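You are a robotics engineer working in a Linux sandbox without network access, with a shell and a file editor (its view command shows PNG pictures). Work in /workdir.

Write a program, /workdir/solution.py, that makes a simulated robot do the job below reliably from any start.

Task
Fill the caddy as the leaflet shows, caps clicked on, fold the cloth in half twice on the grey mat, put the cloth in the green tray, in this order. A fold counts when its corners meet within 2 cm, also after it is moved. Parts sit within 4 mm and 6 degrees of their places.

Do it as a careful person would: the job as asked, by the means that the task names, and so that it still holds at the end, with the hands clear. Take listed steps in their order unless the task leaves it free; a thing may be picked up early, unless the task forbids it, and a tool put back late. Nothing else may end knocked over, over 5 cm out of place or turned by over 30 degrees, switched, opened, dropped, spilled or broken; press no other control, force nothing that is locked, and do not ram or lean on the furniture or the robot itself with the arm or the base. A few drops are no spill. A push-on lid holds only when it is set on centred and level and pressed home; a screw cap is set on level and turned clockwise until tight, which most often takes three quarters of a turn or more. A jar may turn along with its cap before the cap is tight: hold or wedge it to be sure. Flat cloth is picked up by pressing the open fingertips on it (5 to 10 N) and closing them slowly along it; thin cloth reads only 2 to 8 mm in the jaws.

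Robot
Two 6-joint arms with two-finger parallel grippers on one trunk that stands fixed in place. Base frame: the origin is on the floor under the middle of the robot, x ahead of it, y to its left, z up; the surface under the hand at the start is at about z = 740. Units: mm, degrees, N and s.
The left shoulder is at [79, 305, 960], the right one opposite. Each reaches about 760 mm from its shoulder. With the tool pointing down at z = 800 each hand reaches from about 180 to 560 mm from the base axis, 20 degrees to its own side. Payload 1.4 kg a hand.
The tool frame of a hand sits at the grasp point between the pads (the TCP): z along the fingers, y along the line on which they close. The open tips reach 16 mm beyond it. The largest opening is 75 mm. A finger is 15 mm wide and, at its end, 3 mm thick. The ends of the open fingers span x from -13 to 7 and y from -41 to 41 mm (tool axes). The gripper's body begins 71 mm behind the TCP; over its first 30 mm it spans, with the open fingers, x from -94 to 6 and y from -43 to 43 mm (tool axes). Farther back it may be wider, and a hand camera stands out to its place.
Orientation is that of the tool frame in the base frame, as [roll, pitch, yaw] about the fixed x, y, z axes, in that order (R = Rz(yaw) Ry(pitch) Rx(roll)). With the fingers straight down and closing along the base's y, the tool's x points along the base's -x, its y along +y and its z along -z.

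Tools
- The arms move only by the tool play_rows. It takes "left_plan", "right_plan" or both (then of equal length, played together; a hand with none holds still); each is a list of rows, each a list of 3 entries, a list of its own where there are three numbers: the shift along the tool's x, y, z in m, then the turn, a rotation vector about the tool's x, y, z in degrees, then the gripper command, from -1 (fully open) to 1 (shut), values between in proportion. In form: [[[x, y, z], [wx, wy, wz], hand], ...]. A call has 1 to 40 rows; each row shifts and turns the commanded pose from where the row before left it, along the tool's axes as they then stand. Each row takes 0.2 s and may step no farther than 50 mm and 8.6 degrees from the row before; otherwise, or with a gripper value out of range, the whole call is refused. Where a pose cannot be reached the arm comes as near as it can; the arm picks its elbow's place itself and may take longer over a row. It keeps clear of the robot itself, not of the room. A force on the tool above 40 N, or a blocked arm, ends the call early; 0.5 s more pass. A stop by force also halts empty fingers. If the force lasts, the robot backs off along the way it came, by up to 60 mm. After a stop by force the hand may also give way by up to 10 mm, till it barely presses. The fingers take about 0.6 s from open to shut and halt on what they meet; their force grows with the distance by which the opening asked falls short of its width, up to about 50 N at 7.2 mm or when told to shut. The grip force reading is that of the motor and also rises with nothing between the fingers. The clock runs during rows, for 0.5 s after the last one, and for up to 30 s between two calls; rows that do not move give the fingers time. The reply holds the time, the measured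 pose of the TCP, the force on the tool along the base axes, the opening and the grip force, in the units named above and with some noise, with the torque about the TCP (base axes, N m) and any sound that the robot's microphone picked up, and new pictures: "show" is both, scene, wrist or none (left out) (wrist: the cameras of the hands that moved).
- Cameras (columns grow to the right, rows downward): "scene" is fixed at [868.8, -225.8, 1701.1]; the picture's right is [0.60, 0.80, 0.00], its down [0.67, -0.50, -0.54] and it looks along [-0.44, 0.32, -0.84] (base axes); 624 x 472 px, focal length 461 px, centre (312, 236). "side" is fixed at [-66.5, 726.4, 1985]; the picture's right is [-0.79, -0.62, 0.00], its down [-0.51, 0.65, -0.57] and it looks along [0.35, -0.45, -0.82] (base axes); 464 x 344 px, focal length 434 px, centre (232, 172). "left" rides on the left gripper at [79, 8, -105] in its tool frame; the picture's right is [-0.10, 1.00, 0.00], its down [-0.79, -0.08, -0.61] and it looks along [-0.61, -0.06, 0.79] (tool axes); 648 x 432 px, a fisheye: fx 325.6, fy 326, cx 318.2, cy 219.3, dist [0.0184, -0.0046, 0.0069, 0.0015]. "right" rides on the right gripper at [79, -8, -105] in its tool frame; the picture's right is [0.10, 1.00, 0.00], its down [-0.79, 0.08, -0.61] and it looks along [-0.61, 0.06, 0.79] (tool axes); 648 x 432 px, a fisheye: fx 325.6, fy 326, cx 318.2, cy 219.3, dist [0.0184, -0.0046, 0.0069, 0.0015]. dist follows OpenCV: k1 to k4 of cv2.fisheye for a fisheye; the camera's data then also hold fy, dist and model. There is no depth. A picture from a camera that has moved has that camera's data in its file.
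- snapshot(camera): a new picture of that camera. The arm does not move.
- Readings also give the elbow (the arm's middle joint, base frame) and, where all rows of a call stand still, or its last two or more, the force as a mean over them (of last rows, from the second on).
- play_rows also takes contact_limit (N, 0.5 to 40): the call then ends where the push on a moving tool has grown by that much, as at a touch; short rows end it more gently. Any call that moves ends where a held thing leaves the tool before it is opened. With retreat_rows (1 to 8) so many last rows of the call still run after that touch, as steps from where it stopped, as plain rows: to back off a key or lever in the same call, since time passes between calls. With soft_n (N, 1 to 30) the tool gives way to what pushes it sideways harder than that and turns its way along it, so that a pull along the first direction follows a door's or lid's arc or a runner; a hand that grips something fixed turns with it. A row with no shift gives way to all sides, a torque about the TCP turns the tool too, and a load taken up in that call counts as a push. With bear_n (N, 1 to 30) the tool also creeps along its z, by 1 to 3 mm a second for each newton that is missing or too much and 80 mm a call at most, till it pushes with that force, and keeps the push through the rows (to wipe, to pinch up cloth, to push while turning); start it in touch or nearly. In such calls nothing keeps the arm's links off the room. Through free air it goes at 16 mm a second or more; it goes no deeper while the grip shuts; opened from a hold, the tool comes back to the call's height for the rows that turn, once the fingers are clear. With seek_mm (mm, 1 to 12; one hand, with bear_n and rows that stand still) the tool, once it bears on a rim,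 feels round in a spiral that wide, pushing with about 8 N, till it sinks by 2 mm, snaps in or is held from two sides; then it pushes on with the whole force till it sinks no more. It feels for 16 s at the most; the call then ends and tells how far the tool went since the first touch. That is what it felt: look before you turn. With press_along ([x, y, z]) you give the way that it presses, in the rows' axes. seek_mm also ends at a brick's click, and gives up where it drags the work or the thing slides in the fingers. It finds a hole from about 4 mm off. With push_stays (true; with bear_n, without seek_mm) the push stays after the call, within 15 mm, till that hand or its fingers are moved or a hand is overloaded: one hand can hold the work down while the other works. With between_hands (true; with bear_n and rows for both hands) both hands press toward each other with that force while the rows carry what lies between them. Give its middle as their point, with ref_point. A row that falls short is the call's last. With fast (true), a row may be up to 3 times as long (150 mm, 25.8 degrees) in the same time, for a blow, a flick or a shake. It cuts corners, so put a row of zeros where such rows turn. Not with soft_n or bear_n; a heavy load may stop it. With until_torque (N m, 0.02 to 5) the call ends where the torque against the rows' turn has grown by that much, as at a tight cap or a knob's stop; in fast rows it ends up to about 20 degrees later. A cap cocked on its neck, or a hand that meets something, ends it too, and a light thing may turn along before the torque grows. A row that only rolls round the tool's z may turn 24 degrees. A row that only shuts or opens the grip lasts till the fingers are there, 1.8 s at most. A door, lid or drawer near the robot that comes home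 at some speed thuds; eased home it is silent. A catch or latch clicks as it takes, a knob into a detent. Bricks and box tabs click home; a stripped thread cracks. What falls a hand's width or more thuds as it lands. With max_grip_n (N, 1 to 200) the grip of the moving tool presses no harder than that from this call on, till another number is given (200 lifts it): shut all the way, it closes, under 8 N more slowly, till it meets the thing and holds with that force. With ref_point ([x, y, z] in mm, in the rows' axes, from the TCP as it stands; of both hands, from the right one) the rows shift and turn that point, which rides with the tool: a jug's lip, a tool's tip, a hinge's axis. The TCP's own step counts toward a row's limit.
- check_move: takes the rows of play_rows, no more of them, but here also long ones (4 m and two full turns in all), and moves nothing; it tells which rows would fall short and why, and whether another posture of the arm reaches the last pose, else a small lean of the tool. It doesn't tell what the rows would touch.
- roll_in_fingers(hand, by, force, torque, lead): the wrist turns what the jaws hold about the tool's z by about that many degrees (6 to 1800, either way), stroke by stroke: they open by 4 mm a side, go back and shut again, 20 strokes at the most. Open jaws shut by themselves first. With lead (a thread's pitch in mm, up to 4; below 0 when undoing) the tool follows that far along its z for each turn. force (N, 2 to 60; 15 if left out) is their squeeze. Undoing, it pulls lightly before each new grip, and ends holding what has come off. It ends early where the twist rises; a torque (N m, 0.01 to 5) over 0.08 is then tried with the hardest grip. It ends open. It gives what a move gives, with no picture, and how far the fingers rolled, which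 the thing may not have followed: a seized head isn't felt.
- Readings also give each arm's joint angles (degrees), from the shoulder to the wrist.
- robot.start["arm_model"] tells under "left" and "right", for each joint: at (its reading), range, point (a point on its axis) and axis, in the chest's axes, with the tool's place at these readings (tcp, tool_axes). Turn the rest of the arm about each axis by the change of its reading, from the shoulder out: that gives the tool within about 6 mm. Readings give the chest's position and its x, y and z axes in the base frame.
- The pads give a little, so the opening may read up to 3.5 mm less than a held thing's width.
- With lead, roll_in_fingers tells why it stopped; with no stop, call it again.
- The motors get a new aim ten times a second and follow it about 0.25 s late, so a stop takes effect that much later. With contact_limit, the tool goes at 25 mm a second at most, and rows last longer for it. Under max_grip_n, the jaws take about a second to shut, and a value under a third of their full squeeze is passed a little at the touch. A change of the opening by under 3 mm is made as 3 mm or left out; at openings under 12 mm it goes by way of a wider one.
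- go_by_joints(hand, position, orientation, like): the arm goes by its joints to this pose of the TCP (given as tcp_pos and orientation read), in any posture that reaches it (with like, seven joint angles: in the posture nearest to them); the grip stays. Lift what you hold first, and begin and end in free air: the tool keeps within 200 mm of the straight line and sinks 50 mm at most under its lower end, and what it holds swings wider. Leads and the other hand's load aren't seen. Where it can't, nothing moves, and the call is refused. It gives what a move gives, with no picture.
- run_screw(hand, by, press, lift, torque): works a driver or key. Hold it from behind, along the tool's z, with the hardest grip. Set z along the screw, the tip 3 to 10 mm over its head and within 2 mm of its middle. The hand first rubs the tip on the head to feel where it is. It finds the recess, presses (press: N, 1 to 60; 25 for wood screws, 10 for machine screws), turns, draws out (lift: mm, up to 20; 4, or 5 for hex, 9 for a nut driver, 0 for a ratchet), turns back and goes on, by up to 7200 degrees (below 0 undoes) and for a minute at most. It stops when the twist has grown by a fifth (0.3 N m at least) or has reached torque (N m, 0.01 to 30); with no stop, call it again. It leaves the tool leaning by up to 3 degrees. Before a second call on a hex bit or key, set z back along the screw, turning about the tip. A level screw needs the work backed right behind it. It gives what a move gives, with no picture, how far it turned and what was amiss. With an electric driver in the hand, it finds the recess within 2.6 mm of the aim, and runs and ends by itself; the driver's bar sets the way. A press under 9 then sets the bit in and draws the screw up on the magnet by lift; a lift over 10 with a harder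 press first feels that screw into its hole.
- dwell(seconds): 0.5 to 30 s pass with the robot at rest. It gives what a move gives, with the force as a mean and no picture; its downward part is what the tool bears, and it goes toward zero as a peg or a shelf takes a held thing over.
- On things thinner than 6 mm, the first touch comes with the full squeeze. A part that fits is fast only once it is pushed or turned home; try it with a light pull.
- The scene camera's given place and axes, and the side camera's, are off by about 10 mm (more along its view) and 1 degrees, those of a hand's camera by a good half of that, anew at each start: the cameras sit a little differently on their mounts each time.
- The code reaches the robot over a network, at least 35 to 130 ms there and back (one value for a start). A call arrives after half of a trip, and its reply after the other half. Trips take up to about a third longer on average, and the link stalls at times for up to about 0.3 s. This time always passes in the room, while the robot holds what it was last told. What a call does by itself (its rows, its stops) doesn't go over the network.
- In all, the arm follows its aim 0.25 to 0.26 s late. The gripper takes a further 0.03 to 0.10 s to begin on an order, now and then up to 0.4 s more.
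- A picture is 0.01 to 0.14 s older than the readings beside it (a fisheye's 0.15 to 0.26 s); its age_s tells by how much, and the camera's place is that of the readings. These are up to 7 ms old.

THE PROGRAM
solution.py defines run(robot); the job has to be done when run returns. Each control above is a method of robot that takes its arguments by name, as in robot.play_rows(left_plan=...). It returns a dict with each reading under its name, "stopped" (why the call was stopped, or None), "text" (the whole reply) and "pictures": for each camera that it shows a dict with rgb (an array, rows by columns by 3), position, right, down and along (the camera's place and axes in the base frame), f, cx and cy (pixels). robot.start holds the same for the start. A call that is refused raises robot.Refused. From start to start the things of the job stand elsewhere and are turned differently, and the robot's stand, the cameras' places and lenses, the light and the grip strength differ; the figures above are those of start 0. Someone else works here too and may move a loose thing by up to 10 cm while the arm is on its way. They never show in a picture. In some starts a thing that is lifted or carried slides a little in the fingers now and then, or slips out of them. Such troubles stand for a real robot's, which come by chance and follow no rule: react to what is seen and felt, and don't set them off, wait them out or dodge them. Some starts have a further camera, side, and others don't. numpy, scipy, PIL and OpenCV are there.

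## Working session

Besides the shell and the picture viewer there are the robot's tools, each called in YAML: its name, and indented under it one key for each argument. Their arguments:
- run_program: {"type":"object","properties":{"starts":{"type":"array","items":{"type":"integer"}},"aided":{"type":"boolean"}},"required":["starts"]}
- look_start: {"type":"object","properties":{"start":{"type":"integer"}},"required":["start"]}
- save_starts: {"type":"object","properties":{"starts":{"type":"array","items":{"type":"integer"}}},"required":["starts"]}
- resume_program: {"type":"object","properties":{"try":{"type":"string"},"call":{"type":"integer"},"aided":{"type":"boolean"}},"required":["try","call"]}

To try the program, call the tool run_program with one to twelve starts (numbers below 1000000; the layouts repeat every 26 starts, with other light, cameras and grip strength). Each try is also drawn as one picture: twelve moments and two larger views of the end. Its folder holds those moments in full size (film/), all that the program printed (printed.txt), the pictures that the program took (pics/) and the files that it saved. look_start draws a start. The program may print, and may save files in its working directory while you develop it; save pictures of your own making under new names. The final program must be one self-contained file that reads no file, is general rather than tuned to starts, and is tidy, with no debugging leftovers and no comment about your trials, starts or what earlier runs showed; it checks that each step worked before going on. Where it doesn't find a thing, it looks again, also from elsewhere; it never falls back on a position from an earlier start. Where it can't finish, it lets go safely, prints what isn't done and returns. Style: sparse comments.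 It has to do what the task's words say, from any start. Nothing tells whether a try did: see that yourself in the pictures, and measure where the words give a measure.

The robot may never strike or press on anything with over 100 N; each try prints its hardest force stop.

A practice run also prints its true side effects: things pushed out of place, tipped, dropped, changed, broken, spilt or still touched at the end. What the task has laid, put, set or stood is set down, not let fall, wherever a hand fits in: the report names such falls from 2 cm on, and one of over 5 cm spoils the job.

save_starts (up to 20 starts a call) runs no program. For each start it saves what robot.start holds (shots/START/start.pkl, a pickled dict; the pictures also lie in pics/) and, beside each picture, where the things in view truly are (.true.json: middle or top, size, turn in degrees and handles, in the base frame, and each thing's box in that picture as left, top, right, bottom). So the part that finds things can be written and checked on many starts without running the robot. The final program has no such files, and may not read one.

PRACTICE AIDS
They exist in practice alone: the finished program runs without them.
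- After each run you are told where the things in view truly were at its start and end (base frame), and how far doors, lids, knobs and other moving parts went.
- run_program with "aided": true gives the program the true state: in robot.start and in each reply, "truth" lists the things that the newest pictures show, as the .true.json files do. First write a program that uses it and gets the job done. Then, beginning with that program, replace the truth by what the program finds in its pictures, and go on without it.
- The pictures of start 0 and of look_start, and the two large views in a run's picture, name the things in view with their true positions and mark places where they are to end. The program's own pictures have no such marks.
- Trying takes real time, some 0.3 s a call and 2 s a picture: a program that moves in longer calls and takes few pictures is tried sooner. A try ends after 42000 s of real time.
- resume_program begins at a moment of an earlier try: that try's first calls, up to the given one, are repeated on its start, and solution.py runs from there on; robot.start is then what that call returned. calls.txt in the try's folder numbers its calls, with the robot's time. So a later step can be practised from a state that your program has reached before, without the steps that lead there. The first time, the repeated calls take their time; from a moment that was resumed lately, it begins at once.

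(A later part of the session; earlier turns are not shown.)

run_program:
  starts: [141,142,143,144,145,146,147,148,149,150]
  aided: true

```text
start 141: the program ran to its end; ended at 1340 s after 690 calls; force stops 0; side effects: none; picture: runs/189_start141/film.png
truly, at the start (base frame, mm): marker caddy middle [539.0, 300.0, 763.0], turned -90.0 degrees; black marker middle [373.0, 397.0, 755.0], turned -90.0 degrees; blue marker middle [373.0, 485.0, 755.0], turned -90.0 degrees; red marker middle [373.0, 355.0, 755.0], turned -90.0 degrees; green marker middle [373.0, 441.0, 755.0], turned -90.0 degrees; board eraser middle [629.0, 298.0, 755.0], turned -92.0 degrees; board spray bottle middle [408.0, 210.0, 798.0], turned -75.0 degrees; black marker cap middle [654.0, 428.0, 750.0], turned -149.0 degrees; blue marker cap middle [272.0, 336.0, 750.0], turned 53.0 degrees; red marker cap middle [321.0, 265.0, 750.0], turned 180.0 degrees; green marker cap middle [325.0, 205.0, 750.0], turned -41.0 degrees; cloth middle [458.0, 2.0, 744.0], its own corners [[303.0, 154.0, 743.0], [305.0, -152.0, 743.0], [613.0, -145.0, 743.0], [612.0, 144.0, 743.0]], 100% lying open; grey mat top [484.0, -5.0, 742.0], turned -90.0 degrees; tray top [663.0, -322.0, 744.0], turned -97.0 degrees
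truly, at the end (base frame, mm): marker caddy middle [509.0, 304.0, 763.0], turned -90.0 degrees; black marker middle [539.0, 370.0, 810.0], turned -98.0 degrees; blue marker middle [539.0, 325.0, 810.0], turned -63.0 degrees; red marker middle [539.0, 282.0, 810.0], turned -141.0 degrees; green marker middle [539.0, 237.0, 810.0], turned -58.0 degrees; board eraser middle [490.0, 330.0, 761.0], turned 90.0 degrees; board spray bottle middle [489.0, 242.0, 804.0], turned -108.0 degrees; black marker cap middle [539.0, 370.0, 864.0], turned 137.0 degrees; blue marker cap middle [539.0, 325.0, 864.0], turned 179.0 degrees; red marker cap middle [539.0, 282.0, 864.0], turned 160.0 degrees; green marker cap middle [539.0, 237.0, 864.0], turned -153.0 degrees; cloth middle [664.0, -338.0, 749.0], its own corners [[736.0, -411.0, 753.0], [732.0, -409.0, 751.0], [737.0, -401.0, 749.0], [735.0, -411.0, 756.0]], 26% lying open; grey mat top [484.0, -5.0, 742.0], turned -90.0 degrees; tray top [660.0, -321.0, 744.0], turned -96.0 degrees
calls 690 real 1727

start 142: the program ran to its end; ended at 1267 s after 609 calls; force stops 0; side effects: none; picture: runs/189_start142/film.png
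truly, at the start (base frame, mm): marker caddy middle [571.0, 362.0, 763.0], turned -6.0 degrees; black marker middle [423.0, 497.0, 755.0], turned -90.0 degrees; blue marker middle [423.0, 585.0, 755.0], turned -90.0 degrees; red marker middle [423.0, 455.0, 755.0], turned -90.0 degrees; green marker middle [423.0, 541.0, 755.0], turned -90.0 degrees; board eraser middle [563.0, 501.0, 755.0], turned -7.0 degrees; board spray bottle middle [325.0, 233.0, 798.0], turned 72.0 degrees; black marker cap middle [327.0, 352.0, 750.0], turned 163.0 degrees; blue marker cap middle [429.0, 307.0, 750.0], turned -158.0 degrees; red marker cap middle [325.0, 452.0, 750.0], turned -124.0 degrees; green marker cap middle [723.0, 469.0, 750.0], turned -174.0 degrees; cloth middle [534.0, 95.0, 744.0], its own corners [[363.0, 227.0, 743.0], [400.0, -76.0, 743.0], [705.0, -32.0, 743.0], [670.0, 253.0, 743.0]], 99% lying open; grey mat top [534.0, 95.0, 742.0], turned -90.0 degrees; tray top [695.0, -223.0, 744.0], turned -107.0 degrees
truly, at the end (base frame, mm): marker caddy middle [549.0, 333.0, 764.0], turned -6.0 degrees; black marker middle [488.0, 371.0, 810.0], turned -152.0 degrees; blue marker middle [532.0, 367.0, 810.0], turned -142.0 degrees; red marker middle [575.0, 362.0, 810.0], turned -141.0 degrees; green marker middle [619.0, 357.0, 810.0], turned -125.0 degrees; board eraser middle [521.0, 316.0, 763.0], turned -7.0 degrees; board spray bottle middle [609.0, 306.0, 806.0], turned -161.0 degrees; black marker cap middle [488.0, 372.0, 865.0], turned 125.0 degrees; blue marker cap middle [532.0, 368.0, 865.0], turned -115.0 degrees; red marker cap middle [576.0, 363.0, 865.0], turned -106.0 degrees; green marker cap middle [619.0, 358.0, 865.0], turned 117.0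 degrees; cloth middle [672.0, -233.0, 748.0], its own corners [[716.0, -321.0, 755.0], [718.0, -328.0, 746.0], [722.0, -320.0, 745.0], [717.0, -320.0, 757.0]], 27% lying open; grey mat top [534.0, 95.0, 742.0], turned -90.0 degrees; tray top [668.0, -222.0, 744.0], turned -106.0 degrees
calls 609 real 1600

start 143: the program ran to its end; ended at 1387 s after 696 calls; force stops 0; side effects: none; picture: runs/189_start143/film.png
truly, at the start (base frame, mm): marker caddy middle [539.0, 350.0, 763.0], turned -90.0 degrees; black marker middle [373.0, 447.0, 755.0], turned -90.0 degrees; blue marker middle [373.0, 535.0, 755.0], turned -90.0 degrees; red marker middle [373.0, 405.0, 755.0], turned -90.0 degrees; green marker middle [373.0, 491.0, 755.0], turned -90.0 degrees; board eraser middle [590.0, 506.0, 755.0], turned 178.0 degrees; board spray bottle middle [324.0, 269.0, 798.0], turned -22.0 degrees; black marker cap middle [297.0, 352.0, 750.0], turned -135.0 degrees; blue marker cap middle [408.0, 255.0, 750.0], turned 131.0 degrees; red marker cap middle [680.0, 458.0, 750.0], turned -103.0 degrees; green marker cap middle [641.0, 355.0, 750.0], turned -53.0 degrees; cloth middle [471.0, 13.0, 744.0], its own corners [[302.0, 149.0, 743.0], [333.0, -155.0, 743.0], [639.0, -118.0, 743.0], [610.0, 169.0, 743.0]], 99% lying open; grey mat top [484.0, 45.0, 742.0], turned -90.0 degrees; tray top [588.0, -255.0, 744.0], turned -91.0 degrees
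truly, at the end (base frame, mm): marker caddy middle [539.0, 350.0, 763.0], turned -90.0 degrees; black marker middle [569.0, 415.0, 810.0], turned -116.0 degrees; blue marker middle [570.0, 372.0, 810.0], turned 15.0 degrees; red marker middle [570.0, 328.0, 810.0], turned -63.0 degrees; green marker middle [569.0, 284.0, 810.0], turned -51.0 degrees; board eraser middle [519.0, 376.0, 761.0], turned -89.0 degrees; board spray bottle middle [518.0, 289.0, 804.0], turned -82.0 degrees; black marker cap middle [569.0, 415.0, 864.0], turned 130.0 degrees; blue marker cap middle [570.0, 372.0, 864.0], turned 150.0 degrees; red marker cap middle [570.0, 328.0, 864.0], turned 166.0 degrees; green marker cap middle [569.0, 284.0, 864.0], turned -162.0 degrees; cloth middle [583.0, -277.0, 748.0], its own corners [[651.0, -351.0, 748.0], [651.0, -353.0, 746.0], [649.0, -350.0, 745.0], [652.0, -349.0, 752.0]], 27% lying open; grey mat top [484.0, 45.0, 742.0], turned -90.0 degrees; tray top [575.0, -268.0, 744.0], turned -93.0 degrees
calls 696 real 1710

start 144: the program ran to its end; ended at 1240 s after 600 calls; force stops 0; side effects: none; picture: runs/189_start144/film.png
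truly, at the start (base frame, mm): marker caddy middle [522.0, 297.0, 763.0], turned -86.0 degrees; black marker middle [373.0, 347.0, 755.0], turned -90.0 degrees; blue marker middle [373.0, 435.0, 755.0], turned -90.0 degrees; red marker middle [373.0, 305.0, 755.0], turned -90.0 degrees; green marker middle [373.0, 391.0, 755.0], turned -90.0 degrees; board eraser middle [652.0, 215.0, 755.0], turned -85.0 degrees; board spray bottle middle [535.0, 440.0, 798.0], turned 80.0 degrees; black marker cap middle [367.0, 246.0, 750.0], turned -37.0 degrees; blue marker cap middle [290.0, 194.0, 750.0], turned 41.0 degrees; red marker cap middle [377.0, 160.0, 750.0], turned 153.0 degrees; green marker cap middle [428.0, 218.0, 750.0], turned -153.0 degrees; cloth middle [520.0, -78.0, 744.0], its own corners [[362.0, 70.0, 743.0], [370.0, -235.0, 743.0], [678.0, -221.0, 743.0], [671.0, 67.0, 743.0]], 99% lying open; grey mat top [484.0, -55.0, 742.0], turned -90.0 degrees; tray top [715.0, -398.0, 744.0], turned -92.0 degrees
truly, at the end (base frame, mm): marker caddy middle [522.0, 297.0, 763.0], turned -87.0 degrees; black marker middle [548.0, 364.0, 810.0], turned -114.0 degrees; blue marker middle [551.0, 321.0, 810.0], turned -60.0 degrees; red marker middle [553.0, 277.0, 810.0], turned -130.0 degrees; green marker middle [556.0, 233.0, 810.0], turned -42.0 degrees; board eraser middle [499.0, 324.0, 761.0], turned 93.0 degrees; board spray bottle middle [505.0, 236.0, 804.0], turned 55.0 degrees; black marker cap middle [548.0, 364.0, 864.0], turned 155.0 degrees; blue marker cap middle [551.0, 321.0, 864.0], turned 163.0 degrees; red marker cap middle [553.0, 277.0, 864.0], turned -134.0 degrees; green marker cap middle [556.0, 233.0, 864.0], turned -117.0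 degrees; cloth middle [678.0, -393.0, 759.0], its own corners [[761.0, -490.0, 746.0], [740.0, -482.0, 745.0], [596.0, -276.0, 755.0], [765.0, -471.0, 750.0]], 30% lying open; grey mat top [484.0, -55.0, 742.0], turned -90.0 degrees; tray top [688.0, -394.0, 744.0], turned -92.0 degrees
calls 600 real 1665

start 145: the program ran to its end; ended at 1265 s after 631 calls; force stops 0; side effects: none; picture: runs/189_start145/film.png
truly, at the start (base frame, mm): marker caddy middle [584.0, 212.0, 764.0], turned 44.0 degrees; black marker middle [373.0, 347.0, 755.0], turned -90.0 degrees; blue marker middle [373.0, 435.0, 755.0], turned -90.0 degrees; red marker middle [373.0, 305.0, 755.0], turned -90.0 degrees; green marker middle [373.0, 391.0, 755.0], turned -90.0 degrees; board eraser middle [639.0, 396.0, 755.0], turned -171.0 degrees; board spray bottle middle [513.0, 364.0, 798.0], turned -111.0 degrees; black marker cap middle [440.0, 250.0, 750.0], turned 77.0 degrees; blue marker cap middle [390.0, 174.0, 750.0], turned -156.0 degrees; red marker cap middle [291.0, 245.0, 750.0], turned 103.0 degrees; green marker cap middle [272.0, 350.0, 750.0], turned 65.0 degrees; cloth middle [450.0, -87.0, 744.0], its own corners [[284.0, 52.0, 743.0], [309.0, -252.0, 743.0], [616.0, -221.0, 743.0], [592.0, 67.0, 743.0]], 99% lying open; grey mat top [484.0, -55.0, 742.0], turned -90.0 degrees; tray top [641.0, -386.0, 744.0], turned -89.0 degrees
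truly, at the end (base frame, mm): marker caddy middle [584.0, 212.0, 764.0], turned 44.0 degrees; black marker middle [516.0, 188.0, 811.0], turned -86.0 degrees; blue marker middle [548.0, 218.0, 811.0], turned -55.0 degrees; red marker middle [580.0, 249.0, 811.0], turned -130.0 degrees; green marker middle [610.0, 279.0, 810.0], turned -37.0 degrees; board eraser middle [577.0, 179.0, 763.0], turned -136.0 degrees; board spray bottle middle [640.0, 239.0, 805.0], turned -57.0 degrees; black marker cap middle [516.0, 189.0, 866.0], turned -169.0 degrees; blue marker cap middle [548.0, 219.0, 865.0], turned 122.0 degrees; red marker cap middle [580.0, 250.0, 865.0], turned 144.0 degrees; green marker cap middle [610.0, 280.0, 865.0], turned 162.0 degrees; cloth middle [633.0, -398.0, 749.0], its own corners [[711.0, -470.0, 753.0], [702.0, -465.0, 749.0], [707.0, -465.0, 745.0], [708.0, -461.0, 754.0]], 27% lying open; grey mat top [484.0, -55.0, 742.0], turned -90.0 degrees; tray top [630.0, -385.0, 744.0], turned -90.0 degrees
calls 631 real 1596

start 146: the program ran to its end; ended at 1283 s after 669 calls; force stops 0; side effects: none; picture: runs/189_start146/film.png
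truly, at the start (base frame, mm): marker caddy middle [461.0, 209.0, 763.0], turned -90.0 degrees; black marker middle [323.0, 297.0, 755.0], turned -90.0 degrees; blue marker middle [323.0, 385.0, 755.0], turned -90.0 degrees; red marker middle [323.0, 255.0, 755.0], turned -90.0 degrees; green marker middle [323.0, 341.0, 755.0], turned -90.0 degrees; board eraser middle [592.0, 278.0, 755.0], turned 123.0 degrees; board spray bottle middle [276.0, 198.0, 798.0], turned 2.0 degrees; black marker cap middle [455.0, 365.0, 750.0], turned 0.0 degrees; blue marker cap middle [239.0, 141.0, 750.0], turned 23.0 degrees; red marker cap middle [629.0, 163.0, 750.0], turned -41.0 degrees; green marker cap middle [311.0, 132.0, 750.0], turned -89.0 degrees; cloth middle [464.0, -108.0, 744.0], its own corners [[281.0, 8.0, 743.0], [346.0, -291.0, 743.0], [646.0, -219.0, 741.0], [585.0, 63.0, 743.0]], 99% lying open; grey mat top [434.0, -105.0, 742.0], turned -90.0 degrees; tray top [643.0, -401.0, 744.0], turned -77.0 degrees
truly, at the end (base frame, mm): marker caddy middle [461.0, 209.0, 763.0], turned -90.0 degrees; black marker middle [491.0, 274.0, 810.0], turned -127.0 degrees; blue marker middle [491.0, 231.0, 810.0], turned -142.0 degrees; red marker middle [491.0, 186.0, 810.0], turned -156.0 degrees; green marker middle [491.0, 143.0, 810.0], turned -147.0 degrees; board eraser middle [441.0, 235.0, 761.0], turned 90.0 degrees; board spray bottle middle [439.0, 150.0, 804.0], turned 72.0 degrees; black marker cap middle [491.0, 274.0, 864.0], turned 135.0 degrees; blue marker cap middle [491.0, 231.0, 864.0], turned 172.0 degrees; red marker cap middle [491.0, 186.0, 864.0], turned -154.0 degrees; green marker cap middle [491.0, 143.0, 864.0], turned -150.0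 degrees; cloth middle [643.0, -426.0, 748.0], its own corners [[729.0, -481.0, 748.0], [730.0, -481.0, 747.0], [727.0, -479.0, 745.0], [730.0, -479.0, 750.0]], 26% lying open; grey mat top [434.0, -105.0, 742.0], turned -90.0 degrees; tray top [632.0, -414.0, 744.0], turned -80.0 degrees
calls 669 real 1702

start 147: the program ran to its end; ended at 1318 s after 637 calls; force stops 0; side effects: none; picture: runs/189_start147/film.png
truly, at the start (base frame, mm): marker caddy middle [545.0, 237.0, 763.0], turned -96.0 degrees; black marker middle [373.0, 347.0, 755.0], turned -90.0 degrees; blue marker middle [373.0, 435.0, 755.0], turned -90.0 degrees; red marker middle [373.0, 305.0, 755.0], turned -90.0 degrees; green marker middle [373.0, 391.0, 755.0], turned -90.0 degrees; board eraser middle [605.0, 419.0, 755.0], turned 142.0 degrees; board spray bottle middle [338.0, 228.0, 798.0], turned -17.0 degrees; black marker cap middle [270.0, 293.0, 750.0], turned 165.0 degrees; blue marker cap middle [417.0, 198.0, 750.0], turned 142.0 degrees; red marker cap middle [645.0, 216.0, 750.0], turned 117.0 degrees; green marker cap middle [354.0, 155.0, 751.0], turned 98.0 degrees; cloth middle [521.0, -68.0, 744.0], its own corners [[337.0, 46.0, 743.0], [405.0, -252.0, 743.0], [704.0, -178.0, 741.0], [640.0, 104.0, 743.0]], 99% lying open; grey mat top [484.0, -55.0, 742.0], turned -90.0 degrees; tray top [549.0, -382.0, 744.0], turned -86.0 degrees
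truly, at the end (base frame, mm): marker caddy middle [545.0, 237.0, 763.0], turned -96.0 degrees; black marker middle [583.0, 299.0, 810.0], turned -138.0 degrees; blue marker middle [578.0, 256.0, 810.0], turned -121.0 degrees; red marker middle [574.0, 212.0, 810.0], turned -129.0 degrees; green marker middle [569.0, 168.0, 810.0], turned -53.0 degrees; board eraser middle [528.0, 265.0, 761.0], turned -97.0 degrees; board spray bottle middle [521.0, 180.0, 804.0], turned -1.0 degrees; black marker cap middle [583.0, 299.0, 864.0], turned 139.0 degrees; blue marker cap middle [578.0, 256.0, 864.0], turned -175.0 degrees; red marker cap middle [574.0, 212.0, 864.0], turned -150.0 degrees; green marker cap middle [569.0, 168.0, 864.0], turned -140.0 degrees; cloth middle [558.0, -385.0, 749.0], its own corners [[627.0, -461.0, 760.0], [616.0, -463.0, 754.0], [617.0, -460.0, 752.0], [620.0, -459.0, 763.0]], 27% lying open; grey mat top [484.0, -55.0, 742.0], turned -90.0 degrees; tray top [552.0, -368.0, 744.0], turned -97.0 degrees
calls 637 real 1578

start 148: the program ran to its end; ended at 1279 s after 631 calls; force stops 0; side effects: none; picture: runs/189_start148/film.png
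truly, at the start (base frame, mm): marker caddy middle [691.0, 256.0, 763.0], turned 2.0 degrees; black marker middle [473.0, 397.0, 755.0], turned -90.0 degrees; blue marker middle [473.0, 485.0, 755.0], turned -90.0 degrees; red marker middle [473.0, 355.0, 755.0], turned -90.0 degrees; green marker middle [473.0, 441.0, 755.0], turned -90.0 degrees; board eraser middle [718.0, 420.0, 755.0], turned 51.0 degrees; board spray bottle middle [516.0, 222.0, 798.0], turned 91.0 degrees; black marker cap middle [392.0, 222.0, 750.0], turned -145.0 degrees; blue marker cap middle [440.0, 222.0, 750.0], turned -79.0 degrees; red marker cap middle [358.0, 466.0, 750.0], turned -42.0 degrees; green marker cap middle [533.0, 302.0, 750.0], turned -52.0 degrees; cloth middle [584.0, -5.0, 744.0], its own corners [[413.0, 127.0, 743.0], [450.0, -176.0, 743.0], [755.0, -132.0, 743.0], [720.0, 153.0, 743.0]], 99% lying open; grey mat top [584.0, -5.0, 742.0], turned -90.0 degrees; tray top [759.0, -339.0, 744.0], turned -96.0 degrees
truly, at the end (base frame, mm): marker caddy middle [691.0, 256.0, 763.0], turned 2.0 degrees; black marker middle [624.0, 283.0, 810.0], turned -133.0 degrees; blue marker middle [668.0, 286.0, 810.0], turned -152.0 degrees; red marker middle [712.0, 286.0, 810.0], turned -135.0 degrees; green marker middle [756.0, 288.0, 810.0], turned -124.0 degrees; board eraser middle [665.0, 235.0, 761.0], turned 2.0 degrees; board spray bottle middle [751.0, 240.0, 804.0], turned 157.0 degrees; black marker cap middle [624.0, 283.0, 864.0], turned 133.0 degrees; blue marker cap middle [668.0, 286.0, 864.0], turned -172.0 degrees; red marker cap middle [712.0, 286.0, 864.0], turned -178.0 degrees; green marker cap middle [756.0, 288.0, 864.0], turned 117.0 degrees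; cloth middle [737.0, -356.0, 749.0], its own corners [[809.0, -431.0, 750.0], [803.0, -432.0, 748.0], [803.0, -426.0, 745.0], [816.0, -426.0, 755.0]], 26% lying open; grey mat top [584.0, -5.0, 742.0], turned -90.0 degrees; tray top [736.0, -342.0, 744.0], turned -97.0 degrees
calls 631 real 1663

start 149: the program ran to its end; ended at 1253 s after 652 calls; force stops 0; side effects: none; picture: runs/189_start149/film.png
truly, at the start (base frame, mm): marker caddy middle [594.0, 340.0, 763.0], turned 20.0 degrees; black marker middle [373.0, 397.0, 755.0], turned -90.0 degrees; blue marker middle [373.0, 485.0, 755.0], turned -90.0 degrees; red marker middle [373.0, 355.0, 755.0], turned -90.0 degrees; green marker middle [373.0, 441.0, 755.0], turned -90.0 degrees; board eraser middle [714.0, 474.0, 755.0], turned -168.0 degrees; board spray bottle middle [455.0, 248.0, 798.0], turned 80.0 degrees; black marker cap middle [329.0, 261.0, 750.0], turned -118.0 degrees; blue marker cap middle [257.0, 318.0, 750.0], turned -71.0 degrees; red marker cap middle [521.0, 462.0, 750.0], turned 68.0 degrees; green marker cap middle [276.0, 413.0, 750.0], turned -89.0 degrees; cloth middle [507.0, -25.0, 744.0], its own corners [[322.0, 87.0, 743.0], [393.0, -210.0, 743.0], [691.0, -132.0, 741.0], [624.0, 148.0, 743.0]], 99% lying open; grey mat top [484.0, -5.0, 742.0], turned -90.0 degrees; tray top [647.0, -322.0, 744.0], turned -82.0 degrees
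truly, at the end (base frame, mm): marker caddy middle [594.0, 340.0, 763.0], turned 20.0 degrees; black marker middle [522.0, 346.0, 810.0], turned -126.0 degrees; blue marker middle [562.0, 361.0, 810.0], turned -126.0 degrees; red marker middle [604.0, 375.0, 810.0], turned -116.0 degrees; green marker middle [645.0, 391.0, 810.0], turned -126.0 degrees; board eraser middle [575.0, 311.0, 761.0], turned -161.0 degrees; board spray bottle middle [660.0, 342.0, 804.0], turned 103.0 degrees; black marker cap middle [522.0, 346.0, 864.0], turned 141.0 degrees; blue marker cap middle [562.0, 361.0, 864.0], turned 133.0 degrees; red marker cap middle [604.0, 375.0, 864.0], turned 151.0 degrees; green marker cap middle [645.0, 391.0, 864.0], turned 141.0 degrees; cloth middle [638.0, -345.0, 757.0], its own corners [[707.0, -399.0, 757.0], [715.0, -418.0, 750.0], [717.0, -408.0, 748.0], [711.0, -396.0, 756.0]], 24% lying open; grey mat top [484.0, -5.0, 742.0], turned -90.0 degrees; tray top [635.0, -332.0, 744.0], turned -84.0 degrees
STUCK the cloth does not lie in the tray
calls 652 real 1587

start 150: the program ran to its end; ended at 1225 s after 633 calls; force stops 0; side effects: none; picture: runs/189_start150/film.png
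truly, at the start (base frame, mm): marker caddy middle [478.0, 255.0, 763.0], turned -85.0 degrees; black marker middle [323.0, 347.0, 755.0], turned -90.0 degrees; blue marker middle [323.0, 435.0, 755.0], turned -90.0 degrees; red marker middle [323.0, 305.0, 755.0], turned -90.0 degrees; green marker middle [323.0, 391.0, 755.0], turned -90.0 degrees; board eraser middle [468.0, 405.0, 755.0], turned 8.0 degrees; board spray bottle middle [364.0, 215.0, 798.0], turned -176.0 degrees; black marker cap middle [289.0, 151.0, 750.0], turned 169.0 degrees; blue marker cap middle [383.0, 150.0, 750.0], turned 16.0 degrees; red marker cap middle [564.0, 329.0, 750.0], turned -90.0 degrees; green marker cap middle [579.0, 263.0, 750.0], turned -129.0 degrees; cloth middle [396.0, -65.0, 744.0], its own corners [[214.0, 51.0, 741.0], [278.0, -247.0, 743.0], [578.0, -176.0, 743.0], [517.0, 106.0, 743.0]], 99% lying open; grey mat top [434.0, -55.0, 742.0], turned -90.0 degrees; tray top [592.0, -380.0, 744.0], turned -102.0 degrees
truly, at the end (base frame, mm): marker caddy middle [480.0, 256.0, 763.0], turned -86.0 degrees; black marker middle [376.0, 270.0, 750.0], turned 17.0 degrees; blue marker middle [508.0, 281.0, 810.0], turned -106.0 degrees; red marker middle [511.0, 236.0, 810.0], turned -149.0 degrees; green marker middle [515.0, 193.0, 810.0], turned -59.0 degrees; board eraser middle [457.0, 282.0, 761.0], turned -85.0 degrees; board spray bottle middle [463.0, 195.0, 804.0], turned 125.0 degrees; black marker cap middle [393.0, 218.0, 750.0], turned -163.0 degrees; blue marker cap middle [508.0, 281.0, 864.0], turned 142.0 degrees; red marker cap middle [511.0, 236.0, 864.0], turned -180.0 degrees; green marker cap middle [515.0, 193.0, 864.0], turned -109.0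 degrees; cloth middle [603.0, -392.0, 751.0], its own corners [[657.0, -476.0, 758.0], [657.0, -474.0, 755.0], [656.0, -477.0, 747.0], [660.0, -472.0, 756.0]], 25% lying open; grey mat top [434.0, -55.0, 742.0], turned -90.0 degrees; tray top [592.0, -380.0, 744.0], turned -102.0 degrees
calls 633 real 1576
```

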